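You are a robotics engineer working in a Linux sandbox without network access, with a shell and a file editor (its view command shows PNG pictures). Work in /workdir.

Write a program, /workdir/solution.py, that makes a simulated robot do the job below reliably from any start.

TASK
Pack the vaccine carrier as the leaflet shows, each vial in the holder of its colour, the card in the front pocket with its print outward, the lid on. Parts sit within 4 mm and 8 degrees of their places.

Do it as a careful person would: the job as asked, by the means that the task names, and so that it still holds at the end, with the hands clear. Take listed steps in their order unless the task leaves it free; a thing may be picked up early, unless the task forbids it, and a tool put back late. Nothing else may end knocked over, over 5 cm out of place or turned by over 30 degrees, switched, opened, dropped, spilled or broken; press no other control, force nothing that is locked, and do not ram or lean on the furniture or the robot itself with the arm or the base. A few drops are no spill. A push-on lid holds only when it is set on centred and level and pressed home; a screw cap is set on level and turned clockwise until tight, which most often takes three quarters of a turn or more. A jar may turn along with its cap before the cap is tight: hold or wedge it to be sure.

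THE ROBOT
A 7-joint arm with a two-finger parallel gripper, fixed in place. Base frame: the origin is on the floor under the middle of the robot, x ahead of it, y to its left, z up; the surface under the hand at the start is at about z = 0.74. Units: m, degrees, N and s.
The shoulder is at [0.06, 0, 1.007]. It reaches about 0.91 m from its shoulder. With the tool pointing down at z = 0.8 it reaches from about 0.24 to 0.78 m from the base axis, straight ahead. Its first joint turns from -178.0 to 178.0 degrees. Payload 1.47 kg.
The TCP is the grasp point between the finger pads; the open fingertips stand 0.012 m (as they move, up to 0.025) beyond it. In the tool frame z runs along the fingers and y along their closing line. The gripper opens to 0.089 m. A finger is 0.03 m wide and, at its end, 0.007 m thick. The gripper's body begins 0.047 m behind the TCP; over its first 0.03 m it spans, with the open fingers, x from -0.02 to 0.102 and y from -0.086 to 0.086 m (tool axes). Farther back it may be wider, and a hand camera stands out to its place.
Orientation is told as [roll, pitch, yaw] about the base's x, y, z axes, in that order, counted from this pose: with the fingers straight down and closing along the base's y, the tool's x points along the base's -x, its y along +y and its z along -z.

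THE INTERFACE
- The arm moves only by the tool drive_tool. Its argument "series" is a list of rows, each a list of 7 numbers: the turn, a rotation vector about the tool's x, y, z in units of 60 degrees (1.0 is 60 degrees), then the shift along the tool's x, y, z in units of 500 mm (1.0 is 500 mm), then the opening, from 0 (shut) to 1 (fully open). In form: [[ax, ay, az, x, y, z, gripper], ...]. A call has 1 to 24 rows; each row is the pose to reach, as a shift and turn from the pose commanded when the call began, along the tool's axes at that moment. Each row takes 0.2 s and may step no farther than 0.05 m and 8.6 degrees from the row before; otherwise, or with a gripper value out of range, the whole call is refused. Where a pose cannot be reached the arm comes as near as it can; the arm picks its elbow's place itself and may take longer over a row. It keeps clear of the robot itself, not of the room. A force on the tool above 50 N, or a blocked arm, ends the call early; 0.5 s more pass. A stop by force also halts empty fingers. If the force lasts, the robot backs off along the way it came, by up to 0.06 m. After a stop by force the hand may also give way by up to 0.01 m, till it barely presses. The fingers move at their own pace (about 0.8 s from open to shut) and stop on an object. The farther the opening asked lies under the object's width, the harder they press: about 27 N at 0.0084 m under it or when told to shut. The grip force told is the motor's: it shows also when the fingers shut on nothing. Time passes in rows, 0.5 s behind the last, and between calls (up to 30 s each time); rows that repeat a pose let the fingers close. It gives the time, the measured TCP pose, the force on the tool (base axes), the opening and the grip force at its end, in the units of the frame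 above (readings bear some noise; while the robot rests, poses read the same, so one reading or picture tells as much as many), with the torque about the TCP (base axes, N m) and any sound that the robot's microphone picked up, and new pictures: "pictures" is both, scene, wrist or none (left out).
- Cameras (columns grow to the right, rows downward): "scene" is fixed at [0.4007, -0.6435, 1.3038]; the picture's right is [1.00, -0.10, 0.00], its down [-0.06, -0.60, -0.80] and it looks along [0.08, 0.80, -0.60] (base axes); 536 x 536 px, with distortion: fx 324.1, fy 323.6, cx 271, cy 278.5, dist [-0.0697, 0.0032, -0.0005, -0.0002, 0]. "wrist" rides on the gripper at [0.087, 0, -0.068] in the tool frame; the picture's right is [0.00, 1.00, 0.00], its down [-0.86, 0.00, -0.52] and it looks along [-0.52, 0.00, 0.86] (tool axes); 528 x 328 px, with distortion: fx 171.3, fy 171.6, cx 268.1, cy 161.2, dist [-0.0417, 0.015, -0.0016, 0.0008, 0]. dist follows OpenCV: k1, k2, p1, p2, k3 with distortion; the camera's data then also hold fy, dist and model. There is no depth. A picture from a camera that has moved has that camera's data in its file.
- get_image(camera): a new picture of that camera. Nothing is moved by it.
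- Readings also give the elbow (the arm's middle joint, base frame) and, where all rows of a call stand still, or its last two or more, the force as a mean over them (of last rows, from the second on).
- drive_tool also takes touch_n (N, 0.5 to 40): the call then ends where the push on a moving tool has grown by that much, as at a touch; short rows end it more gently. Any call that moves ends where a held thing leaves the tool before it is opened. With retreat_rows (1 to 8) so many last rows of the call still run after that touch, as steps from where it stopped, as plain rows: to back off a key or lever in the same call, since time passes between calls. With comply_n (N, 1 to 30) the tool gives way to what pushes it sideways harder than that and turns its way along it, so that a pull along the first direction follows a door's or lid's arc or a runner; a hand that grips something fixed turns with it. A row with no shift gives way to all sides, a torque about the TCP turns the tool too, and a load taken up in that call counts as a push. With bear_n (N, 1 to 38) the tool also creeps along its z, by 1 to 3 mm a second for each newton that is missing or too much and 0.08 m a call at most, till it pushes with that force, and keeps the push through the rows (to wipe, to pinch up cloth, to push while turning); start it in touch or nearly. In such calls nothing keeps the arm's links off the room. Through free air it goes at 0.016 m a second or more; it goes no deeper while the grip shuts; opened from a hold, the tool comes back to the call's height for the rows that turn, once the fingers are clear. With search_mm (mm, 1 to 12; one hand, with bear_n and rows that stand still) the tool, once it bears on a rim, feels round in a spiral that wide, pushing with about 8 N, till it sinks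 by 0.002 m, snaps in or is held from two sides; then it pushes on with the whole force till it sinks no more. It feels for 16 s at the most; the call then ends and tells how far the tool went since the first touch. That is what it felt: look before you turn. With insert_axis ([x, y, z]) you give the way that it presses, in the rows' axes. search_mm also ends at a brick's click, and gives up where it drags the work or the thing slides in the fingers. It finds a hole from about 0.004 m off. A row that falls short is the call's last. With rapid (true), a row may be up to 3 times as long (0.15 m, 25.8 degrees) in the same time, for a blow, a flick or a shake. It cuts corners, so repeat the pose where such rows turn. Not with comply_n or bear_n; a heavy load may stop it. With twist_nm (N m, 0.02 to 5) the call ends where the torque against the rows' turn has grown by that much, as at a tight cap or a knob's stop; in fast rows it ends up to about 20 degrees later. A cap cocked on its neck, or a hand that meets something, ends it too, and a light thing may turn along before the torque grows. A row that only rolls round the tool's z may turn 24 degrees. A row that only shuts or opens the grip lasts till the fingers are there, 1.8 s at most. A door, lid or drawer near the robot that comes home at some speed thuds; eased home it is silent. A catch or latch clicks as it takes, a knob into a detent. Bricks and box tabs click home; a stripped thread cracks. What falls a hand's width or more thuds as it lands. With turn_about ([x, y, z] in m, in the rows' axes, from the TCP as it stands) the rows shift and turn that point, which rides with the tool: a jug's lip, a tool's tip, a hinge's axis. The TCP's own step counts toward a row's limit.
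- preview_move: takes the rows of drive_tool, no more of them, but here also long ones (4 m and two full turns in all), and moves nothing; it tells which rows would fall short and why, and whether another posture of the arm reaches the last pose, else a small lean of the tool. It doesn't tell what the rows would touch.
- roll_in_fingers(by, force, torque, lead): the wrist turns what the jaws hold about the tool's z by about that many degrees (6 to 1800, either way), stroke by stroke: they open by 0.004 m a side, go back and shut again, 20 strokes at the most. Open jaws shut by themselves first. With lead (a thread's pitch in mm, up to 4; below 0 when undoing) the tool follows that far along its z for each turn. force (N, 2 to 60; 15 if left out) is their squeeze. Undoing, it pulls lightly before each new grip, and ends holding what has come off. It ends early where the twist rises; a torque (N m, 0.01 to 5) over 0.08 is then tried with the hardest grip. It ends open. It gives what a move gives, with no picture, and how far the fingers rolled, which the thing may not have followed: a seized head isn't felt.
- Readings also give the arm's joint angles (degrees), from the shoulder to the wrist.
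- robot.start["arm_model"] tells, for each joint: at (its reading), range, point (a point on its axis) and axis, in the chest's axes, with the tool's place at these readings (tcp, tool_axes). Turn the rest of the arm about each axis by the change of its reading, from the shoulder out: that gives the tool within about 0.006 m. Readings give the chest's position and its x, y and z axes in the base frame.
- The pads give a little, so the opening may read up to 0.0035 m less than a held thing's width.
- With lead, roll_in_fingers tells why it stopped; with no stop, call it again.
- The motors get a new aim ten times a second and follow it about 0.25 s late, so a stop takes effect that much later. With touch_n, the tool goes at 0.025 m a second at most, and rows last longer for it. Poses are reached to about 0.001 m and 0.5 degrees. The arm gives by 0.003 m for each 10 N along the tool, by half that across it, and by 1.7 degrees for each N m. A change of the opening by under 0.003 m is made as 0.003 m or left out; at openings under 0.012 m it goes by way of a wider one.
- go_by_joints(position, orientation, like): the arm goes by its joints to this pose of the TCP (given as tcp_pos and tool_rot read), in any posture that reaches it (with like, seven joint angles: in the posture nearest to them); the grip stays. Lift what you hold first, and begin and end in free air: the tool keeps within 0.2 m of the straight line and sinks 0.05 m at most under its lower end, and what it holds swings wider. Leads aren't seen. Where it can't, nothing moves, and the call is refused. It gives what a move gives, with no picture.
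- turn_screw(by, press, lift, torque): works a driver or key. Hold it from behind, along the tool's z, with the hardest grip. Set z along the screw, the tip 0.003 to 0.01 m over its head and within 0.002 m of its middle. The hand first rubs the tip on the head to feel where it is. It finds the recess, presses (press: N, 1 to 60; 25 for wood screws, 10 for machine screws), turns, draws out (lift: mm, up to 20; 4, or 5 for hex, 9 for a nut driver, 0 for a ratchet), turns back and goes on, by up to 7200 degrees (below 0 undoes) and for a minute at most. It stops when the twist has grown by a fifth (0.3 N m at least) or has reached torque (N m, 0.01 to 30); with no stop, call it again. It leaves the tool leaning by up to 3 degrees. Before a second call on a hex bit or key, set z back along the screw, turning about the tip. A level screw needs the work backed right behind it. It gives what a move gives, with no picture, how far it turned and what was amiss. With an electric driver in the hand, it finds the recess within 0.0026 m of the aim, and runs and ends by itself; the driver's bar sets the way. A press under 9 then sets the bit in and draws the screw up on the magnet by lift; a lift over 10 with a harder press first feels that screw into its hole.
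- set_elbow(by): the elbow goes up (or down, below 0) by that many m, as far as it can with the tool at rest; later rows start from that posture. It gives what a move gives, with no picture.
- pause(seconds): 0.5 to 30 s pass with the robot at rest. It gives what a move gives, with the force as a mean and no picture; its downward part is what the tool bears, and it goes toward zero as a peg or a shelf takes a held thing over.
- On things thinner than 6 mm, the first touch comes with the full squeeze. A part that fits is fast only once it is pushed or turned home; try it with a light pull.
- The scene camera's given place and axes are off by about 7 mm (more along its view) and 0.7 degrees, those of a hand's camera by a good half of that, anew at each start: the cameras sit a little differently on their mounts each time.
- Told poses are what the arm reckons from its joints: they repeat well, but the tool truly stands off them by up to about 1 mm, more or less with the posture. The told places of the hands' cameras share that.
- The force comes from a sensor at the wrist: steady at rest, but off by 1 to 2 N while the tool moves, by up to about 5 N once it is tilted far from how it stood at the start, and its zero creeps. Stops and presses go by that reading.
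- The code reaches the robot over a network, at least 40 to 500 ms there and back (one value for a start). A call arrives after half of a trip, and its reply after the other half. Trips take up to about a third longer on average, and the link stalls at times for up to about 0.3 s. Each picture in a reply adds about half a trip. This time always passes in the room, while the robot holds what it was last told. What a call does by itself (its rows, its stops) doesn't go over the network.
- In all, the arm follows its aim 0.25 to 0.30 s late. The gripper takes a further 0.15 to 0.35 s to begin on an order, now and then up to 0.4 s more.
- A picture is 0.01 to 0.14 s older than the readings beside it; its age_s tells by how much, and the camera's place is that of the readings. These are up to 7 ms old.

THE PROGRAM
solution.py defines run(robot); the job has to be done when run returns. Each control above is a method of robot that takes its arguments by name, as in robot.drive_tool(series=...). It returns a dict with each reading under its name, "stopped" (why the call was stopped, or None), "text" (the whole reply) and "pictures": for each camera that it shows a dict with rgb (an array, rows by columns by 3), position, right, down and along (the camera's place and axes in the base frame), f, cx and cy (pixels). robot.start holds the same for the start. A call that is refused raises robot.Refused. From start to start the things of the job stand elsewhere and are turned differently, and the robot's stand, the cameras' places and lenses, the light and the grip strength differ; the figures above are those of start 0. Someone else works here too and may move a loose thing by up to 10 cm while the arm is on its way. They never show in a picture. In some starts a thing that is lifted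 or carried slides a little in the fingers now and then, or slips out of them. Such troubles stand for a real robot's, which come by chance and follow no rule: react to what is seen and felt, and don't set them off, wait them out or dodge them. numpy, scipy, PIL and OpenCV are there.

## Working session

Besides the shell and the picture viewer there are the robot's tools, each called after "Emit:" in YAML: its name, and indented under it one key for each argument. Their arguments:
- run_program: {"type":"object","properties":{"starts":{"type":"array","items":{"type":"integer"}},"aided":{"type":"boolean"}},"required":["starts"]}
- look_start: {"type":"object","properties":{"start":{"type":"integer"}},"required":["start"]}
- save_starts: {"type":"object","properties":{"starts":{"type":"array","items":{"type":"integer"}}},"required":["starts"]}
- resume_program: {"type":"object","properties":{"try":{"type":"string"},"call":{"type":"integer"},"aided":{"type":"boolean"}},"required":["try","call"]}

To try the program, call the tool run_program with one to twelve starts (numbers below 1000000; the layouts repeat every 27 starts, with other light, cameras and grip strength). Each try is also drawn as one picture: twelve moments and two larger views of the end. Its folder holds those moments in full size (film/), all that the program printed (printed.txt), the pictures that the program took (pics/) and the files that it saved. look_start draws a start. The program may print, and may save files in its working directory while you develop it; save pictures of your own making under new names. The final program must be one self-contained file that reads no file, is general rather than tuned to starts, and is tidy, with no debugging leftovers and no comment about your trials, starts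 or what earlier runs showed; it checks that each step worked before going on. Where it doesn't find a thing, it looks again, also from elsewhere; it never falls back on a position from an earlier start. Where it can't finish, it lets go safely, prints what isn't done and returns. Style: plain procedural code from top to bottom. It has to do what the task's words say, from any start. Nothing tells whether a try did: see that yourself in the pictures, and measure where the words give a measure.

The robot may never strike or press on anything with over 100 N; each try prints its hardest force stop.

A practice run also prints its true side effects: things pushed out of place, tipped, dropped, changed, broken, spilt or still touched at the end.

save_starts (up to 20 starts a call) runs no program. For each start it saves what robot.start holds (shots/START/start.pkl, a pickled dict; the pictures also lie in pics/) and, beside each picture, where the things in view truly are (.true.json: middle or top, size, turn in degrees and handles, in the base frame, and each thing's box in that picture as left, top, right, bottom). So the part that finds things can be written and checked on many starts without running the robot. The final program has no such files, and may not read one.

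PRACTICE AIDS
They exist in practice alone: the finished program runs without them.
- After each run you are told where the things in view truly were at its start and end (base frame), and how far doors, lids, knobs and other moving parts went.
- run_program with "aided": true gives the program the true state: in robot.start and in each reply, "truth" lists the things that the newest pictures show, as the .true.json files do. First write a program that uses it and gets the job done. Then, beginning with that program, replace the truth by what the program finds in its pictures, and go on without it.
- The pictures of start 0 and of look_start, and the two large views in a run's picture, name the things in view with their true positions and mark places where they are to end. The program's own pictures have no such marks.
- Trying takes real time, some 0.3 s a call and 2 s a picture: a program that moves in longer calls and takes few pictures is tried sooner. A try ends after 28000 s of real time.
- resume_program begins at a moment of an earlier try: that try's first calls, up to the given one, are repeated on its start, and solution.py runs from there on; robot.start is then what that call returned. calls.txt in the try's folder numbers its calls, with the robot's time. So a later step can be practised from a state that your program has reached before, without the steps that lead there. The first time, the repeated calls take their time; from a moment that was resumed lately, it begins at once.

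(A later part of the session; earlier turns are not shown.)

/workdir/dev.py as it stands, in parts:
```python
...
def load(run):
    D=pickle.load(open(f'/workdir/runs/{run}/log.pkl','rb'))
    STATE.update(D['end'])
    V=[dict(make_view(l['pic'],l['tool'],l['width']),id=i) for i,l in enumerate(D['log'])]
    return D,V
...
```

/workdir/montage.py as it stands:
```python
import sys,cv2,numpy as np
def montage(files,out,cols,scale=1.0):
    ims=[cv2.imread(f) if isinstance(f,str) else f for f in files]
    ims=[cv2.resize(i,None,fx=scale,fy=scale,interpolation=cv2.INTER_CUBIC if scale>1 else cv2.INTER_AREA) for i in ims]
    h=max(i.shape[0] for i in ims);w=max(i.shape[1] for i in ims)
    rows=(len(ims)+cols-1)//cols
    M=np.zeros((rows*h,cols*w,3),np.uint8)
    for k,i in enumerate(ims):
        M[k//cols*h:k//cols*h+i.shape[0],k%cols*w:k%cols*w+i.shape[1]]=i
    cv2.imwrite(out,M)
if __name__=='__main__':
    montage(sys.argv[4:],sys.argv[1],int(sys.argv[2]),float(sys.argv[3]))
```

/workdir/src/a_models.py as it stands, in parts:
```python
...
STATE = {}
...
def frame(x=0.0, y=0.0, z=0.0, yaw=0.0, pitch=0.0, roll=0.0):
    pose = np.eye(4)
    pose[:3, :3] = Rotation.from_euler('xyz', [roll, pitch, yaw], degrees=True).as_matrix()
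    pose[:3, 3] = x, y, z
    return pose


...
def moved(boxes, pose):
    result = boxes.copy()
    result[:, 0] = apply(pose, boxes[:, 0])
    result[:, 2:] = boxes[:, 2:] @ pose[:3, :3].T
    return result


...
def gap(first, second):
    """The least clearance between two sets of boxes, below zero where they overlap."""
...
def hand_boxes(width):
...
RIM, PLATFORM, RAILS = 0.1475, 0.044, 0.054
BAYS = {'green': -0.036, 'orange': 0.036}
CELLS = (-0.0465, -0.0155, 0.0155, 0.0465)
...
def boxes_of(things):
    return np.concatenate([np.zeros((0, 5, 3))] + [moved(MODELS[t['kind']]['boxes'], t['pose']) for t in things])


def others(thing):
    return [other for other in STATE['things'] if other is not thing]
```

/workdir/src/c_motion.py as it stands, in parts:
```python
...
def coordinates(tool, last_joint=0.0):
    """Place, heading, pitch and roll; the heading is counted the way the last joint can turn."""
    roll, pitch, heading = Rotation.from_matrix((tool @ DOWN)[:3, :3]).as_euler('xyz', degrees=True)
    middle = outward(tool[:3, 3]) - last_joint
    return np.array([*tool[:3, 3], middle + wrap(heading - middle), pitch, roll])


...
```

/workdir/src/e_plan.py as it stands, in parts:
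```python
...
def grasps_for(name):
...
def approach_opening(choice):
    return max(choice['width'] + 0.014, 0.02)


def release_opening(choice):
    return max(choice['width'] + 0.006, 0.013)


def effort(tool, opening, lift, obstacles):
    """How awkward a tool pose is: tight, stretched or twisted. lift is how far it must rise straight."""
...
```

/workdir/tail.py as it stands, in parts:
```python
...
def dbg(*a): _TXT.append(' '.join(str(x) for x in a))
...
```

View /workdir/runs/011_start4/film.png

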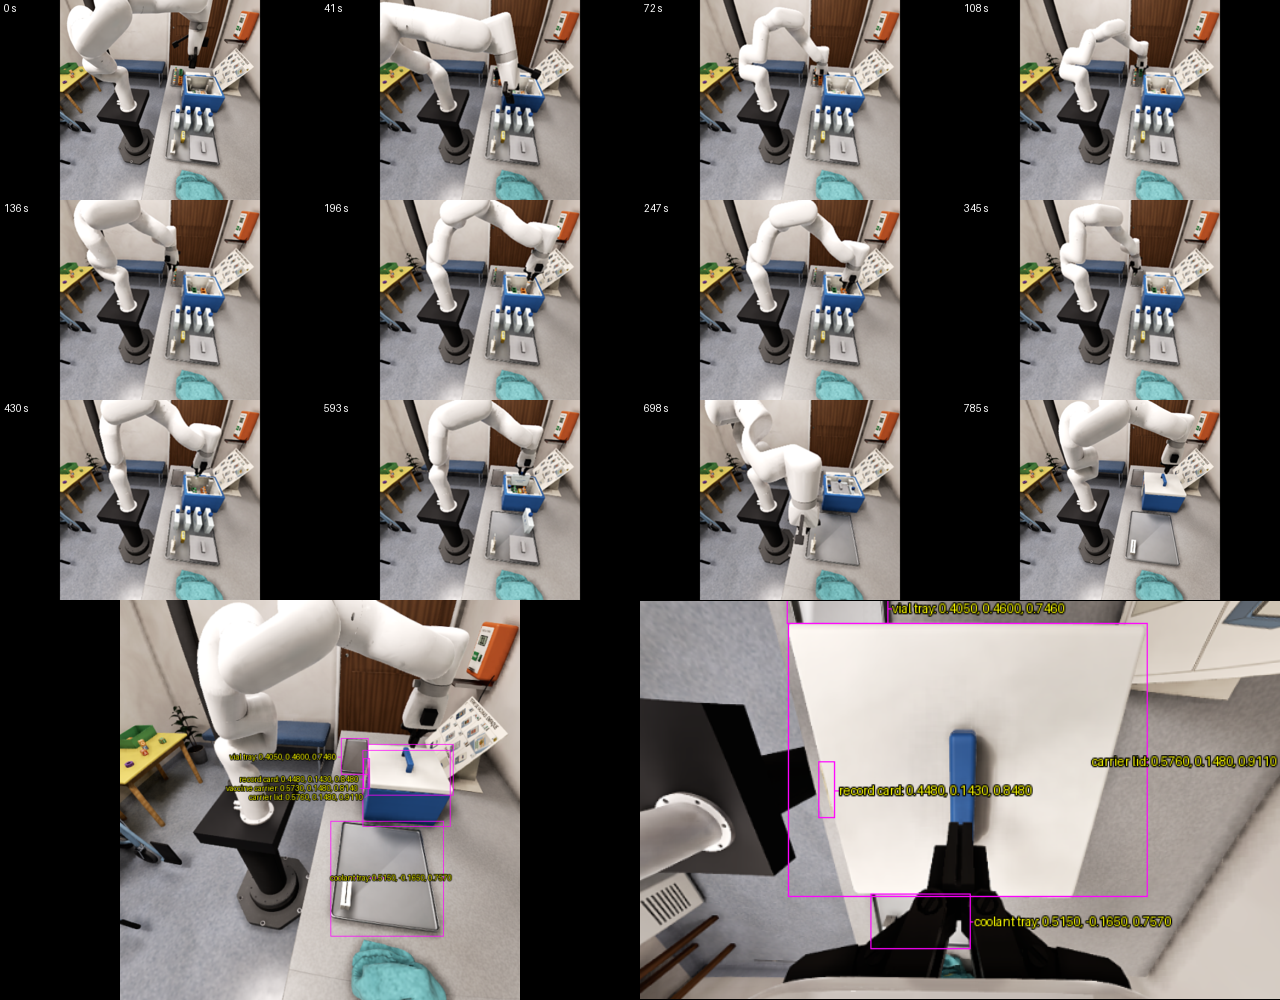

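```bash
cd /workdir && for r in 3 7 21; do echo == $r; grep -n -B3 -A1 "left the tool" runs/011_start$r/dbg.txt | cut -c1-300; done; grep -n -A40 "PLAN lid" runs/011_start4/dbg.txt | cut -c1-260
```

```text
== 3
37-LOOK 13 pack/pick call 35 [0.591, 0.325, 0.783, 271.7, 4.8, 0.0] q [-118.5, -49.0, 139.0, 89.2, 42.5, 55.3, -85.8]
38-  TRUTH orange holder orange vial holder tool-frame diff [1.2, -0.7, -0.3] tilt 0 w 0.0336
39-  fit in_hand orange holder [13] (0.5908 0.3269 0.7434 y1.4 t0.6) e0.97 c1.00 n66 d [0.3, 0.0, -0.1] [-0.6, -0.0, -0.2]
40:  drive 36 {} t 83.2 stop stopped in row 4: the held thing left the tool; the commanded pose is now the measured one err 0.0005 [0.5908, 0.3252, 0.8032] F [0.3, -0.1, -0.1] w 0.0213 q 
41-LIFTED 0.0213 [0.3, -0.1, -0.1]
--
84-LOOK 25 pack/pick call 85 [0.538, 0.27, 0.807, 270.0, 10.1, 0.0] q [-113.7, -32.9, 136.4, 111.5, 44.2, 47.3, -93.2]
85-  TRUTH orange vial orange-capped vial tool-frame diff [0.6, -0.3, -1.1] tilt 2 w 0.0175
86-  fit in_hand orange vial [25] (0.5375 0.2749 0.7440 y-0.4 t0.9) e0.77 c0.67 n31 d [-0.9, 0.3, 0.7] [-0.3, 0.9, -0.4]
87:  drive 86 {} t 168.3 stop stopped in row 4: the held thing left the tool; the commanded pose is now the measured one err 0.0005 [0.5381, 0.27, 0.8266] F [0.0, 0.2, 0.3] w 0.0053 q 
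88-LIFTED 0.0053 [0.0, 0.2, 0.3]
== 7
38-  TRUTH orange holder orange vial holder tool-frame diff [-0.2, 0.1, -0.2] tilt 0 w 0.0337
39-  fit in_hand orange holder [13] (0.4367 0.4418 0.7438 y3.6 t0.1) e0.95 c1.00 n66 d [-0.1, -0.4, -0.0] [-0.1, -0.0, 0.4]
40-LIFTED 0.0337 [-0.3, -0.5, -0.6]
41:  drive 37 {} t 74.3 stop stopped in row 6: the held thing left the tool; the commanded pose is now the measured one err 0.0221 [0.4367, 0.4394, 0.9299] F [-0.2, -0.4, -0.5] w 0.022 q 
42-LOOK 14 pack/put call 38 [0.437, 0.439, 0.93, 273.3, 4.9, -0.2] q [76.8, 23.5, -33.8, 97.4, 19.0, 60.9, -56.8]
--
148-  TRUTH orange vial orange-capped vial tool-frame diff [-3.9, 0.0, -6.1] tilt 24 w 0.0176
149-  fit refit orange holder [41] (0.5633 0.1966 0.7839 y-1.7 t0.0) e0.09 c0.00 n32 d [-0.0, 1.6, -0.0] [0.0, 0.0, 0.0]
150-  fit in_hand orange vial [41] (0.5699 0.2051 0.8850 y-1.1 t22.7) e0.59 c0.89 n29 d [-0.4, -14.6, 4.0] [-24.3, 0.2, 0.0]
151:  drive 142 {} t 222.8 stop stopped in row 6: the held thing left the tool; the commanded pose is now the measured one err 0.0145 [0.5628, 0.2062, 0.8948] F [-0.4, -0.1, -0.1] w 0.0052 q 
152-  SOUND 142 thud
== 21
371-LOOK 99 pack/pick call 373 [0.7, -0.135, 0.864, 179.6, 10.1, -0.2] q [5.2, 36.7, -22.6, 88.4, 20.7, 48.8, -24.4]
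372-  TRUTH pack coolant pack tool-frame diff [-0.2, 0.6, 0.4] tilt 0 w 0.0229
373-  fit in_hand pack [99] (0.7089 -0.1335 0.7438 y-0.4 t1.2) e0.60 c0.89 n43 d [0.8, 1.2, -0.6] [0.6, -1.0, 0.1]
374:  drive 374 {} t 567.4 stop stopped in row 4: the held thing left the tool; the commanded pose is now the measured one err 0.0008 [0.7002, -0.1339, 0.8839] F [-0.4, -0.5, 0.0] w 0.0088 q 
375-LIFTED 0.0088 [-0.4, -0.5, 0.0]
453:PLAN lid effort 0.8 [0.61, 0.427, 0.811, 183.293, 10.0, 0.0] [0.575, 0.144, 0.943, 271.795, 10.0, 0.0]
454-LOOK 120 pack/pick/watch call 460 [0.56, 0.424, 0.943, 183.3, 9.8, 0.0] q [16.5, 37.4, 37.2, 77.8, -31.0, 66.4, 54.5]
455-  fit refit lid [120] (0.6143 0.4273 0.7392 y93.3 t0.0) e1.00 c1.00 n73 d [0.2, 0.2, -0.9] [0.0, 0.0, -0.0]
456-LOOK 121 pack/pick call 465 [0.61, 0.428, 0.845, 183.2, 10.3, 0.0] q [19.2, 51.0, 32.5, 70.6, -36.4, 59.5, 54.0]
457-  fit refit lid [120, 121] (0.6138 0.4272 0.7402 y93.3 t0.0) e0.98 c1.00 n150 d [-0.1, 0.4, 0.9] [0.0, 0.0, 0.1]
458-  drive 467 {'touch_n': 4} t 739.2 stop None err 0.0008 [0.6098, 0.4262, 0.8109] F [-1.0, -0.6, -0.2] w 0.0308 q 
459-LOOK 122 pack/pick call 468 [0.61, 0.426, 0.811, 183.2, 9.8, 0.0] q [18.5, 54.1, 33.1, 71.4, -38.9, 57.0, 55.4]
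460-GRIP 0.0179 28.1 [-0.7, -0.8, 0.1] [-0.4 -0.7 25.5]
461-LOOK 123 pack/pick call 470 [0.61, 0.426, 0.811, 183.2, 10.4, 0.0] q [18.4, 53.7, 32.9, 72.3, -39.3, 56.2, 55.8]
462-  TRUTH lid carrier lid tool-frame diff [1.1, 1.3, -0.1] tilt 0 w 0.0179
463-  fit in_hand lid [123] (0.6133 0.4264 0.7400 y93.3 t0.2) e0.98 c1.00 n46 d [-0.1, 0.6, -0.1] [0.2, 0.1, -0.1]
464-LIFTED 0.0179 [-0.6, -0.7, -3.0]
465-LOOK 124 pack/put call 475 [0.576, 0.144, 0.97, 271.7, 10.5, -0.1] q [-47.8, 25.1, 69.2, 103.6, -14.7, 64.6, -66.8]
466-  TRUTH lid carrier lid tool-frame diff [-0.0, 0.4, -0.8] tilt 0 w 0.0179
467-  fit refit carrier [124] (0.5753 0.1484 0.7394 y1.8 t0.0) e0.00 cnan n0 d [0.0, 0.0, 0.0] [0.0, 0.0, -0.0]
468-  fit in_hand lid [124] (0.5754 0.1478 0.8991 y-178.2 t0.1) e0.98 c1.00 n45 d [0.2, 0.4, 0.4] [0.2, 0.2, -0.1]
469-  drive 477 {'touch_n': 4} t 754.2 stop stopped in row 7: the force on the tool changed by as much as was asked; the commanded pose now lies on the row's line, as far along as the tool got err 0.0022 [0.5756, 0.1438, 0.9492] F [-1.0, -0.1, -2.6] w 0.0179 q
470-SEATED depth 0.0062 [-1.0, -0.1, -2.6] (0.0001 -0.0003 0.1387 y-179.9 t0.1)
471-LOOK 125 pack/put call 481 [0.576, 0.144, 0.989, 271.7, 10.5, -0.1] q [-48.8, 24.7, 71.1, 101.3, -14.4, 67.5, -66.6]
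472-  fit refit carrier [125] (0.5753 0.1484 0.7394 y1.8 t0.0) e0.00 cnan n0 d [0.0, 0.0, 0.0] [0.0, 0.0, -0.0]
473-  fit refit lid [125] (0.5759 0.1481 0.8774 y-178.3 t0.0) e0.97 c1.00 n76 d [-0.6, 0.3, 5.5] [0.0, 0.0, -0.1]
474-RESULT lid (0.0006 -0.0003 0.0055 y179.9 t0.0)
475-  drive 486 {'touch_n': 4} t 766.3 stop stopped in row 11: the force on the tool changed by as much as was asked; the commanded pose now lies on the row's line, as far along as the tool got err 0.0093 [0.5758, 0.1451, 0.9697] F [-1.1, 0.2, -0.4] w 0.0 q 
476-PRESS [0.5758, 0.1452, 0.9696] [-2.1, -0.3, 3.5] 
477-PRESS [0.5758, 0.1452, 0.9696] [-3.5, -0.8, 7.1] 
478-PRESS [0.5759, 0.1453, 0.9695] [-4.8, -0.3, 10.6] 
479-PRESS [0.576, 0.1453, 0.9695] [-6.5, -0.8, 14.2] 
480-PRESS [0.576, 0.1454, 0.9695] [-7.8, -1.5, 17.9] 
481-PRESS [0.5761, 0.1454, 0.9694] [-9.3, -2.1, 21.4] 
482-PRESS [0.5761, 0.1455, 0.9694] [-10.9, -2.8, 25.1] 
483-PRESS [0.5761, 0.1455, 0.9693] [-12.2, -3.4, 28.6] 
484-PRESS [0.5762, 0.1456, 0.9693] [-13.7, -4.2, 32.3] 
485-PRESS [0.5764, 0.1457, 0.9692] [-15.2, -4.8, 35.8] 
486-PRESS [0.5765, 0.1458, 0.9691] [-16.5, -5.6, 39.5] 
487-  drive 498 {} t 784.4 stop None err 0.0222 [0.5765, 0.1427, 1.0023] F [-0.9, -0.4, -0.3] w 0.0 q [-46.3, 24.0, 69.3, 98.2, -14.5, 71.1, -66.3]
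488-LOOK 126 press call 499 [0.576, 0.143, 1.002, 271.6, 8.9, -0.7] q [-46.3, 24.0, 69.3, 98.2, -14.5, 71.1, -66.3]
489-  fit refit lid [126] (0.5758 0.1479 0.8776 y-178.5 t0.0) e0.93 c1.00 n61 d [0.2, 0.2, 0.2] [0.0, 0.0, -0.1]
490-RESULT lid (0.0004 -0.0005 0.1382 y179.7 t0.0)
491-END cpu 15 time 784.4 calls 500 mount [2.55 0.94 3.87] [-2.7  0.4 -7.5]
```

```bash
cd /workdir && cat > t7.py <<'E'
from dev import *
import re
def state_from(run):
    things=[]
    for l in open(f'runs/{run}/dbg.txt'):
        if l.startswith('PLAN'): break
        m=re.match(r'  (search|fit find_carrier) ([a-z ]+) \[',l)
        if not m: continue
        P=[frame(*map(float,g)) for g in re.findall(r'\((\S+) (\S+) (\S+) y(\S+) t',l)]
        if m[2]=='carrier': things=[]
        things+=[dict(kind=m[2],pose=p,packed=False) for p in P]
    D=pickle.load(open('runs/009_start0/log.pkl','rb'))
    STATE.update(D['end']);STATE.update(things=things,carrier=things[0],table=things[0]['pose'][2,3])
if __name__=='__main__':
    state_from('011_start21');c=STATE['carrier'];print(STATE['shoulder'])
    def named(w): return [t for t in STATE['things'] if w in t['kind']]
    for col in BAYS:
        h=named(col+' holder')[0];h['pose']=c['pose']@frame(BAYS[col],0,PLATFORM)
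        for v,y in zip(named(col+' vial'),CELLS): v['pose']=h['pose']@frame(0,y,.004)
    t=named('thermometer')[0];obs=boxes_of(others(t))
    for ch in grasps_for('thermometer'):
        a=t['pose']@ch['tool'];r=[]
        for yaw in 0,180:
            b=c['pose']@frame(0,0,PLATFORM,yaw)@ch['tool'];r.append('%.0f/%.1f'%(effort(b,release_opening(ch),.115,obs),1000*gap(moved(hand_boxes(release_opening(ch)),b),obs)))
        print(np.round(coordinates(a),3)[2:5],'pick %.0f/%.1f'%(effort(a,approach_opening(ch),.06,obs),1000*gap(moved(hand_boxes(approach_opening(ch)),a),obs)),r)
E
python3 t7.py; grep -h "PLAN thermo" runs/011*/dbg.txt
```

```text
[0.0601 0.     1.0069]
[  0.807 178.4   -10.   ] pick 109/-3.4 ['1000/-0.0', '105/-0.0']
[  0.802 178.4   -10.   ] pick 109/-3.4 ['1000/-0.0', '105/-0.0']
[  0.807 178.4     0.   ] pick 109/-3.4 ['1000/9.5', '0/9.5']
[  0.802 178.4     0.   ] pick 109/-3.4 ['1000/7.0', '0/7.0']
[  0.807 178.4     5.   ] pick 109/-3.4 ['1000/9.3', '0/9.3']
[  0.802 178.4     5.   ] pick 109/-3.4 ['1000/5.7', '0/5.7']
[  0.807 178.4    10.   ] pick 105/-0.4 ['1000/8.9', '0/8.9']
[  0.802 178.4    10.   ] pick 105/-0.4 ['1000/4.3', '1/4.3']
[  0.806 178.4    15.   ] pick 106/-0.6 ['1000/8.0', '0/8.0']
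[  0.801 178.4    15.   ] pick 107/-1.9 ['1000/4.4', '1/4.4']
[  0.806 178.4    20.   ] pick 113/-7.5 ['1000/6.2', '0/6.2']
[  0.801 178.4    20.   ] pick 114/-9.2 ['1000/4.4', '1/4.4']
[  0.805 178.4    25.   ] pick 118/-12.9 ['1000/4.4', '1/4.4']
[  0.8 178.4  25. ] pick 122/-16.7 ['1000/2.2', '3/2.2']
[  0.809 268.4   -10.   ] pick 112/-6.1 ['106/-0.0', '106/-0.0']
[  0.804 268.4   -10.   ] pick 115/-8.8 ['106/-0.0', '106/-0.0']
[  0.81 268.4    0.  ] pick 1/7.7 ['5/1.5', '4/1.5']
[  0.805 268.4     0.   ] pick 1/7.7 ['5/1.5', '4/1.5']
[  0.81 268.4    5.  ] pick 5/1.6 ['5/1.5', '4/1.5']
[  0.805 268.4     5.   ] pick 5/1.2 ['5/1.5', '4/1.5']
[  0.809 268.4    10.   ] pick 109/-2.4 ['5/1.5', '4/1.5']
[  0.804 268.4    10.   ] pick 112/-5.6 ['5/1.5', '4/1.5']
[  0.809 268.4    15.   ] pick 112/-6.0 ['5/1.5', '4/1.5']
[  0.804 268.4    15.   ] pick 115/-8.2 ['5/1.5', '4/1.5']
[  0.808 268.4    20.   ] pick 115/-8.3 ['5/1.5', '4/1.5']
[  0.803 268.4    20.   ] pick 115/-8.3 ['6/0.1', '6/0.1']
[  0.807 268.4    25.   ] pick 115/-8.4 ['5/1.5', '4/1.5']
[  0.802 268.4    25.   ] pick 115/-8.5 ['106/-0.0', '106/-0.0']
[  0.807  -1.6   -10.   ] pick 1000/-0.4 ['105/-0.0', '1000/-0.0']
[  0.802  -1.6   -10.   ] pick 1000/-0.4 ['105/-0.0', '1000/-0.0']
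[ 0.807 -1.6    0.   ] pick 1000/-3.4 ['0/9.5', '1000/9.5']
[ 0.802 -1.6    0.   ] pick 1000/-3.4 ['0/7.0', '1000/7.0']
[ 0.807 -1.6    5.   ] pick 1000/-3.4 ['0/9.3', '1000/9.3']
[ 0.802 -1.6    5.   ] pick 1000/-3.4 ['0/5.7', '1000/5.7']
[ 0.807 -1.6   10.   ] pick 1000/-3.4 ['0/8.9', '1000/8.9']
[ 0.802 -1.6   10.   ] pick 1000/-3.4 ['1/4.3', '1000/4.3']
[ 0.806 -1.6   15.   ] pick 1000/-3.4 ['0/8.0', '1000/8.0']
[ 0.801 -1.6   15.   ] pick 1000/-3.4 ['1/4.4', '1000/4.4']
[ 0.806 -1.6   20.   ] pick 1000/-3.4 ['0/6.2', '1000/6.2']
[ 0.801 -1.6   20.   ] pick 1000/-5.6 ['1/4.4', '1000/4.4']
[ 0.805 -1.6   25.   ] pick 1000/-3.4 ['1/4.4', '1000/4.4']
[ 0.8 -1.6 25. ] pick 1000/-8.2 ['3/2.2', '1000/2.2']
[  0.809  88.4   -10.   ] pick 108/-2.4 ['106/-0.0', '106/-0.0']
[  0.804  88.4   -10.   ] pick 111/-5.6 ['106/-0.0', '106/-0.0']
[ 0.81 88.4   0.  ] pick 0/7.7 ['4/1.5', '5/1.5']
[ 0.805 88.4    0.   ] pick 0/7.7 ['4/1.5', '5/1.5']
[ 0.81 88.4   5.  ] pick 0/14.1 ['4/1.5', '5/1.5']
[ 0.805 88.4    5.   ] pick 0/14.1 ['4/1.5', '5/1.5']
[ 0.809 88.4   10.   ] pick 0/19.6 ['4/1.5', '5/1.5']
[ 0.804 88.4   10.   ] pick 0/14.6 ['4/1.5', '5/1.5']
[ 0.809 88.4   15.   ] pick 0/16.0 ['4/1.5', '5/1.5']
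[ 0.804 88.4   15.   ] pick 0/11.0 ['4/1.5', '5/1.5']
[ 0.808 88.4   20.   ] pick 0/11.8 ['4/1.5', '5/1.5']
[ 0.803 88.4   20.   ] pick 0/6.8 ['6/0.1', '6/0.1']
[ 0.807 88.4   25.   ] pick 0/7.2 ['4/1.5', '5/1.5']
[ 0.802 88.4   25.   ] pick 3/2.2 ['106/-0.0', '106/-0.0']
PLAN thermometer effort 6.2 [0.559, -0.255, 0.804, 179.668, 10.0, 0.0] [0.65, 0.098, 0.845, 177.326, 10.0, 0.0]
PLAN thermometer effort 0.4 [0.505, -0.24, 0.799, 106.927, 5.0, 0.0] [0.604, 0.097, 0.84, 182.551, 5.0, 0.0]
PLAN thermometer effort 0.4 [0.506, -0.319, 0.796, 184.197, 5.0, 0.0] [0.696, 0.093, 0.841, 180.479, 5.0, 0.0]
PLAN thermometer effort 6.1 [0.459, -0.204, 0.799, 179.737, 10.0, 0.0] [0.571, 0.148, 0.84, 181.79, 10.0, 0.0]
PLAN thermometer effort 0.3 [0.471, -0.21, 0.8, 177.052, 5.0, 0.0] [0.525, 0.196, 0.84, 178.307, 5.0, 0.0]
```

```bash
cd /workdir && for r in 3 4 12 17 21; do echo == $r; grep -A22 "PLAN card" runs/011_start$r/dbg.txt | grep -E "PLAN|GRIP|SEATED|RESULT|stopped|fit refit card" | cut -c1-230; done; grep -h -E "PLAN lid|search lid.*\(" runs/011*/dbg.txt
```

```text
== 3
PLAN card effort 2.9 [0.568, -0.323, 0.865, 89.668, 0.0, 0.0] [0.571, 0.092, 0.912, 90.504, 0.0, 0.0]
  fit refit card [114] (0.5677 -0.3223 0.7438 y0.2 t0.0) e0.84 c0.88 n44 d [0.1, 0.7, 1.0] [0.0, 0.0, 0.6]
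  fit refit card [114, 115] (0.5672 -0.3225 0.7452 y0.3 t0.0) e0.84 c0.94 n88 d [-0.6, -0.2, 1.4] [0.0, 0.0, 0.0]
GRIP 0.0018 23.4 [0.3, 0.3, -0.2] [ 0.6  0.4 24.2]
SEATED depth 0.0043 [0.5, 0.4, 0.2] (-0.1273 -0.0002 0.0543 y0.1 t0.1)
  fit refit card [119] (0.5700 0.0914 0.7900 y-0.1 t0.0) e0.83 cnan n24 d [-0.6, 0.1, 0.0] [0.0, 0.0, -0.6]
RESULT card (-0.0005 0.0005 -0.0005 y-0.6 t0.0)
== 4
PLAN card effort 3.0 [0.414, -0.265, 0.866, 89.915, 0.0, 0.0] [0.448, 0.144, 0.912, 91.799, 0.0, 0.0]
  fit refit card [114] (0.4154 -0.2634 0.7437 y-0.1 t0.0) e0.89 c1.00 n44 d [0.9, 1.3, 0.2] [0.0, 0.0, 0.0]
  fit refit card [114, 115] (0.4146 -0.2636 0.7456 y-0.2 t0.0) e0.90 c1.00 n88 d [-0.8, -0.1, 1.8] [0.0, 0.0, -0.1]
GRIP 0.0016 23.8 [-0.5, -0.7, -0.1] [-0.3  0.1 23.8]
  drive 453 {'touch_n': 4} t 719.1 stop stopped in row 16: the force on the tool changed by as much as was asked; the commanded pose now lies on the row's line, as far along as the tool got err 0.0255 [0.4487, 0.1446, 0.9736] F [-
SEATED depth 0.0623 [-1.0, -0.2, 0.3] (-0.1264 0.0005 0.1123 y0.3 t0.1)
  fit refit card [119] (0.4487 0.1445 0.7895 y1.3 t0.0) e0.35 cnan n34 d [0.8, 0.0, 0.0] [0.0, 0.0, -0.5]
RESULT card (0.0000 0.0001 0.0001 y-0.0 t0.0)
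PLAN lid effort 0.8 [0.61, 0.427, 0.811, 183.293, 10.0, 0.0] [0.575, 0.144, 0.943, 271.795, 10.0, 0.0]
== 12
PLAN card effort 3.0 [0.515, -0.315, 0.866, 89.735, 0.0, 0.0] [0.527, 0.103, 0.913, 87.37, 0.0, 0.0]
  fit refit card [114] (0.5151 -0.3136 0.7438 y0.1 t0.0) e0.82 c0.75 n44 d [0.0, 1.6, 0.6] [0.0, 0.0, 0.3]
  fit refit card [114, 115] (0.5150 -0.3137 0.7445 y0.3 t0.0) e0.86 c0.75 n88 d [-0.1, -0.1, 0.7] [0.0, 0.0, 0.3]
GRIP 0.0016 23.8 [0.3, -0.4, 0.2] [-0.3  0.3 24.5]
SEATED depth 0.0040 [0.1, -0.5, 0.2] (-0.1276 0.0004 0.0540 y-0.1 t0.1)
  fit refit card [119] (0.5278 0.1038 0.7899 y-2.9 t0.0) e0.38 cnan n34 d [1.0, 0.0, 0.0] [0.0, 0.0, -0.2]
RESULT card (-0.0001 -0.0000 0.0002 y-0.1 t0.0)
== 17
PLAN card effort 2.8 [0.466, -0.317, 0.865, 89.409, 0.0, 0.0] [0.477, 0.091, 0.912, 92.516, 0.0, 0.0]
  fit refit card [114] (0.4660 -0.3147 0.7431 y-0.1 t0.0) e0.82 c0.88 n44 d [-0.4, 2.0, 0.2] [0.0, 0.0, 0.5]
  fit refit card [114, 115] (0.4644 -0.3156 0.7459 y-0.2 t0.0) e0.85 c0.88 n88 d [-1.6, -0.9, 2.8] [0.0, 0.0, -0.1]
GRIP 0.0016 23.8 [-0.5, 0.0, 0.2] [ 0.3  0.  24.6]
  drive 454 {'touch_n': 4} t 834.9 stop stopped in row 16: the force on the tool changed by as much as was asked; the commanded pose now lies on the row's line, as far along as the tool got err 0.0259 [0.4774, 0.0917, 0.9747] F [-
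SEATED depth 0.0626 [-0.6, 0.1, 0.4] (-0.1266 0.0003 0.1126 y-0.1 t0.2)
  fit refit card [119] (0.4803 0.0915 0.7895 y2.8 t0.0) e0.83 cnan n12 d [3.2, 0.1, 0.0] [0.0, 0.0, 0.3]
RESULT card (0.0037 0.0002 -0.0001 y0.3 t0.0)
== 21
PLAN card effort 3.0 [0.515, -0.315, 0.866, 89.428, 0.0, 0.0] [0.472, 0.107, 0.912, 86.28, 0.0, 0.0]
  fit refit card [108] (0.5158 -0.3148 0.7443 y-0.2 t0.0) e0.75 c0.62 n44 d [0.9, 0.3, 0.9] [0.0, 0.0, 0.4]
  fit refit card [108, 109] (0.5157 -0.3149 0.7449 y-0.3 t0.0) e0.82 c0.75 n88 d [-0.1, -0.1, 0.7] [0.0, 0.0, -0.1]
GRIP 0.0016 20.1 [-0.2, -1.1, -0.4] [-0.  -0.6 24.7]
  drive 430 {'touch_n': 4} t 661.9 stop stopped in row 16: the force on the tool changed by as much as was asked; the commanded pose now lies on the row's line, as far along as the tool got err 0.0245 [0.4734, 0.1064, 0.9735] F [-
SEATED depth 0.0614 [-1.0, -0.7, 0.2] (-0.1262 -0.0004 0.1114 y0.2 t0.1)
  fit refit card [113] (0.4737 0.1065 0.7894 y-3.1 t0.0) e0.35 cnan n34 d [1.3, -0.1, -0.0] [0.0, 0.0, 0.7]
RESULT card (-0.0005 0.0001 0.0002 y-0.0 t0.0)
PLAN lid effort 4.3 [0.718, 0.373, 0.808, 273.012, 30.0, 5.0] [0.597, 0.086, 0.939, 266.267, 30.0, 5.0]
  search lid [9, 8] (0.7190 0.3903 0.7408 y-179.8 t0.0) e0.99 c1.00 n160
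PLAN lid effort 4.1 [0.717, 0.378, 0.808, 270.172, 30.0, 5.0] [0.652, 0.086, 0.94, 267.397, 30.0, 5.0]
  search lid [9, 8] (0.6647 0.3833 0.7405 y178.3 t0.0) e1.00 c1.00 n166
PLAN lid effort 1.5 [0.665, 0.377, 0.811, 268.287, 15.0, 0.0] [0.604, 0.09, 0.942, 272.434, 15.0, 0.0]
  search lid [9, 8] (0.7198 0.3856 0.7407 y3.0 t0.0) e0.88 c1.00 n149
PLAN lid effort 4.3 [0.718, 0.373, 0.808, 273.012, 30.0, 5.0] [0.597, 0.086, 0.939, 266.267, 30.0, 5.0]
  search lid [9, 8] (0.7712 0.3894 0.7397 y-0.1 t0.0) e1.00 c1.00 n152
PLAN lid effort 8.3 [0.765, 0.377, 0.807, 269.898, 30.0, 15.0] [0.692, 0.08, 0.94, 270.49, 30.0, 15.0]
  search lid [9, 8] (0.6145 0.4271 0.7402 y93.3 t0.0) e0.94 c1.00 n169
PLAN lid effort 0.8 [0.61, 0.427, 0.811, 183.293, 10.0, 0.0] [0.575, 0.144, 0.943, 271.795, 10.0, 0.0]
  search lid [8, 9] (0.6191 0.4915 0.7413 y0.3 t0.0) e1.00 c1.00 n161
PLAN lid effort 1.5 [0.619, 0.483, 0.811, 270.274, 20.0, 0.0] [0.527, 0.187, 0.942, 268.307, 20.0, 0.0]
```

```bash
cd /workdir && df -h . | tail -1; python3 - <<'E'
import pickle,numpy as np
for s in range(29):
    d=pickle.load(open(f'shots/{s}/start.pkl','rb'))
    print(s,d['joint angles'],d['tcp_pos'],np.round(d['tool_rot']).tolist(),d['chest position'][2])
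print(d['arm_model']['range']); print([k for k in d])
E
grep -h "stop None err 0.0[0-9]*" runs/011*/dbg.txt | awk '{for(i=1;i<=NF;i++) if($i=="err" && $(i+1)>0.003) print}' | cut -c1-200 | head -20; grep -h -A8 "PLAN cover" runs/011*/dbg.txt | grep GRIP; head -c 900 runs/011_start4/calls.txt
```

```text
/dev/vda        252G  1.6G   80G   2% /
0 [86.1, -38.7, -54.7, 116.5, -30.8, 88.6, -140.8] [0.4429, 0.0721, 1.0662] [-0.0, -0.0, 0.0] 1.0069
1 [-83.4, -51.4, 50.9, 118.9, 37.8, 97.5, 139.9] [0.4188, -0.0146, 1.0742] [0.0, 0.0, 0.0] 1.007
2 [37.6, 0.7, 0.4, 91.9, 0.0, 87.4, -141.9] [0.4363, 0.294, 1.1145] [0.0, 0.0, 0.0] 1.007
3 [45.7, 2.2, 0.2, 102.4, -0.1, 75.4, -134.0] [0.4016, 0.3521, 1.04] [0.0, -0.0, -0.0] 1.007
4 [88.2, -34.5, -59.0, 111.5, -29.1, 88.4, -144.8] [0.4649, 0.0671, 1.0745] [-0.0, 0.0, 0.0] 1.007
5 [81.4, -41.3, -56.7, 114.7, -33.5, 90.9, -148.2] [0.4546, 0.0083, 1.0692] [-0.0, 0.0, 0.0] 1.0071
6 [62.6, -52.2, -47.1, 126.7, -35.4, 93.7, -153.3] [0.3878, -0.0589, 1.0529] [0.0, 0.0, -0.0] 1.007
7 [76.9, -42.0, -50.5, 123.1, -31.1, 87.1, -143.5] [0.4229, 0.0432, 1.0494] [0.0, 0.0, 0.0] 1.007
8 [75.3, -57.2, -39.9, 120.9, -34.2, 105.9, -139.6] [0.3594, -0.0076, 1.1087] [0.0, 0.0, 0.0] 1.007
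9 [54.7, -17.7, -18.0, 114.2, -5.5, 82.7, -141.8] [0.3883, 0.2139, 1.0877] [0.0, 0.0, 0.0] 1.0069
10 [40.7, 1.7, 1.9, 101.1, -0.1, 77.2, -137.4] [0.4201, 0.3299, 1.0515] [0.0, 0.0, 0.0] 1.007
11 [63.0, -15.6, 0.2, 116.5, 0.0, 79.0, -116.8] [0.2399, 0.3559, 1.0678] [0.0, 0.0, -0.0] 1.007
12 [48.7, 2.8, 3.2, 94.7, -0.2, 82.5, -128.2] [0.3649, 0.3863, 1.0824] [0.0, 0.0, 0.0] 1.0069
13 [-34.8, -29.9, 16.0, 129.2, 8.1, 79.9, 157.8] [0.3829, -0.0808, 1.0539] [0.0, 0.0, 0.0] 1.007
14 [-46.5, -11.4, 18.6, 113.5, 3.7, 77.3, 150.9] [0.4419, -0.185, 1.0583] [0.0, -0.0, 0.0] 1.007
15 [63.0, -41.8, -31.3, 124.2, -20.3, 93.0, -142.6] [0.3561, 0.0738, 1.099] [0.0, 0.0, 0.0] 1.0071
16 [-92.4, -56.7, 48.0, 117.2, 39.8, 104.3, 130.6] [0.4021, -0.0425, 1.0929] [0.0, 0.0, 0.0] 1.007
17 [69.5, -33.9, -32.5, 116.8, -17.5, 92.5, -139.3] [0.3717, 0.1251, 1.1177] [0.0, -0.0, 0.0] 1.007
18 [56.3, -18.4, 0.3, 120.0, -0.1, 78.4, -123.6] [0.2721, 0.3207, 1.0613] [-0.0, -0.0, 0.0] 1.007
19 [55.7, -24.8, -16.7, 116.8, -7.1, 87.2, -139.2] [0.3547, 0.1953, 1.1069] [-0.0, 0.0, 0.0] 1.0072
20 [-36.3, -27.2, 5.5, 121.5, 2.5, 85.6, 148.4] [0.3549, -0.163, 1.0956] [0.0, 0.0, -0.0] 1.0069
21 [-31.5, -0.4, -1.2, 99.7, 0.1, 80.7, 147.4] [0.4616, -0.2577, 1.0746] [0.0, -0.0, -0.0] 1.007
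22 [39.6, -6.0, 0.0, 103.0, 0.0, 83.0, -140.4] [0.4049, 0.285, 1.0922] [0.0, 0.0, 0.0] 1.0071
23 [89.3, -31.7, -55.3, 107.1, -25.7, 92.0, -142.5] [0.4522, 0.0971, 1.1077] [0.0, -0.0, 0.0] 1.0073
24 [67.7, -34.5, -32.0, 125.5, -17.5, 85.0, -138.0] [0.3668, 0.1365, 1.0702] [0.0, 0.0, 0.0] 1.007
25 [36.2, -6.5, -2.8, 97.1, -0.3, 89.4, -146.5] [0.4267, 0.2396, 1.1313] [0.0, 0.0, 0.0] 1.007
26 [25.3, 1.4, 6.1, 91.9, -0.2, 86.8, -148.6] [0.4718, 0.2502, 1.1099] [0.0, 0.0, 0.0] 1.007
27 [-39.5, -16.8, 3.9, 118.4, 1.2, 78.3, 144.0] [0.3822, -0.2252, 1.0624] [0.0, 0.0, 0.0] 1.0069
28 [38.7, -11.7, 0.0, 104.9, 0.0, 86.7, -141.2] [0.3835, 0.2596, 1.1165] [0.0, -0.0, -0.0] 1.007
[[-175.0, 175.0], [-116.0, 118.0], [-175.0, 175.0], [-3.0, 181.0], [-175.0, 175.0], [-95.0, 178.0], [-175.0, 175.0]]
['stopped', 'text', 'time_s', 'tcp_pos', 'tool_rot', 'contact_force', 'ft_torque', 'width', 'gripper_force', 'joint angles', 'elbow', 'chest position', 'chest axes', 'pictures', 'arm_model']
  drive 501 {} t 749.3 stop None err 0.0243 [0.6555, 0.0931, 1.0] F [0.4, 0.0, -0.1] w 0.0 q [-130.1, -46.3, 106.4, 75.0, 51.5, 91.8, -105.3]
  drive 19 {} t 50.6 stop None err 0.0035 [0.3979, 0.4086, 1.0168] F [-0.1, -0.1, 0.1] w 0.0888 q [80.7, -4.6, -29.8, 120.0, -2.6, 43.8, 1.6]
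  drive 501 {} t 914.8 stop None err 0.0238 [0.6047, 0.0904, 1.0004] F [-0.6, 0.2, -0.5] w 0.0 q [-28.2, 18.7, 40.2, 93.0, -3.0, 72.1, -81.4]
  drive 477 {} t 729.5 stop None err 0.0239 [0.5974, 0.0934, 1.0005] F [-0.4, -0.3, -0.4] w 0.0 q [-19.4, 14.7, 29.3, 95.6, 1.7, 70.7, -77.9]
  drive 19 {} t 49.8 stop None err 0.0033 [0.4885, 0.4131, 1.0135] F [-0.5, -0.7, 0.2] w 0.0889 q [-73.9, -22.0, 109.0, 104.1, 29.0, 50.9, -18.8]
  drive 475 {} t 862.9 stop None err 0.0063 [0.6933, 0.0814, 0.9732] F [5.1, 0.0, 5.9] w 0.0185 q [-139.7, -33.8, 124.2, 91.4, 64.9, 70.6, -119.5]
  drive 485 {} t 877.4 stop None err 0.0064 [0.6986, 0.0874, 0.9783] F [-2.2, -0.3, 8.0] w 0.0 q [-143.3, -48.4, 120.6, 63.6, 47.8, 89.0, -104.4]
  drive 499 {} t 901.0 stop None err 0.0245 [0.698, 0.0885, 0.9956] F [0.2, 0.3, -0.1] w 0.0 q [-146.4, -49.2, 121.0, 57.7, 48.3, 93.9, -102.8]
  drive 498 {} t 784.4 stop None err 0.0222 [0.5765, 0.1427, 1.0023] F [-0.9, -0.4, -0.3] w 0.0 q [-46.3, 24.0, 69.3, 98.2, -14.5, 71.1, -66.3]
  drive 15 {} t 37.5 stop None err 0.0201 [0.2754, -0.0829, 0.9771] F [-0.2, -0.3, 1.6] w 0.0887 q [11.4, -115.8, -26.3, 181.1, -43.9, 80.8, 26.9]
  drive 245 {} t 364.6 stop None err 0.0150 [0.4953, 0.2123, 0.8975] F [-1.3, 3.5, 20.1] w 0.018 q [34.5, 4.2, -11.6, 125.8, 13.1, 45.3, -74.7]
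  drive 303 {} t 449.4 stop None err 0.0033 [0.6219, 0.4138, 0.9386] F [-0.6, -0.2, 0.2] w 0.0229 q [31.4, 40.1, 0.1, 68.6, 19.2, 62.3, -66.4]
GRIP 0.0159 6.6 [-0.4, -0.7, 0.2] [ 0.5 -0.3 24.9]
GRIP 0.0157 6.6 [-1.3, 0.4, 1.0] [-0.8  0.9 26. ]
GRIP 0.0151 6.4 [-0.5, -0.6, -0.6] [ 0.2  0.3 25. ]
GRIP 0.0161 5.9 [0.5, 0.5, -0.9] [ 0.4  0.3 24.2]
GRIP 0.0161 6.8 [-0.4, -0.2, 0.3] [ 0.1  0.3 24.4]
1 5.2 s drive_tool
2 7.9 s drive_tool
3 8.0 s get_image
4 13.8 s drive_tool
5 13.9 s get_image
6 17.4 s drive_tool
7 17.5 s get_image
8 22.0 s drive_tool
9 22.1 s get_image
10 25.8 s drive_tool
11 26.0 s get_image
12 29.5 s drive_tool
13 29.6 s get_image
14 35.0 s drive_tool
15 38.7 s drive_tool
16 38.8 s get_image
17 41.3 s drive_tool
18 41.4 s get_image
19 45.9 s drive_tool
20 46.0 s get_image
21 48.5 s drive_tool
22 48.7 s get_image
23 60.8 s drive_tool
24 61.8 s drive_tool
25 61.9 s get_image
26 64.1 s drive_tool
27 65.1 s drive_tool
28 66.3 s drive_tool
29 68.4 s drive_tool
30 68.5 s get_image
31 69.6 s drive_tool
32 72.1 s drive_tool
33 72.2 s get_image
34 74.1 s drive_tool
35 74.2 s get_image
36 75.7 s drive_tool
37 78.0 s drive_tool
38 81.0 s drive_tool
39 82.1 s drive_tool
40 82.2 s get_image
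41 84.9 s drive_tool
42 86.6 s drive_tool
43 88.3 s drive_tool
44 90.0 s drive_tool
45 
```

```bash
cd /workdir && ls -la pics v | head -70; find runs -name "*.png" | head -40
```

```text
pics:
total 8
drwxr-xr-x 2 agent agent 4096 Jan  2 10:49 .
drwxr-xr-x 8 agent agent 4096 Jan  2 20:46 ..

v:
total 5912
drwxr-xr-x 2 agent agent    4096 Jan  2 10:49 .
drwxr-xr-x 8 agent agent    4096 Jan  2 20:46 ..
-rw-r--r-- 1 agent agent  993657 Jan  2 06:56 a.png
-rw-r--r-- 1 agent agent 5047385 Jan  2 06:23 b.png
runs/011_start3/film.png
runs/011_start21/film.png
runs/006_start2/film.png
runs/009_start3/film.png
runs/011_start7/film.png
runs/009_start0/film.png
runs/011_start4/film.png
runs/007_start2/film.png
runs/002_start1/pics/000_scene.png
runs/002_start1/pics/000_wrist.png
runs/004_start2/film.png
runs/011_start17/film.png
runs/010_start0/film.png
runs/005_start2/film.png
runs/011_start12/film.png
runs/008_start4/film.png
```

```bash
cd /workdir && python3 - <<'E'
import pickle,cv2,numpy as np
from montage import montage
L=pickle.load(open('runs/006_start2/log.pkl','rb'))
print(len(L))
ims=[]
for i,(t,c,r) in enumerate(L):
    im=np.asarray(c['rgb']).astype(np.uint8)[:,:,::-1].copy();im=cv2.resize(im,(264,164),interpolation=cv2.INTER_AREA);cv2.putText(im,str(i),(3,16),0,.6,(0,255,255),2);ims.append(im)
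montage(ims,'v/a.png',6)
E
```

```text
41
```

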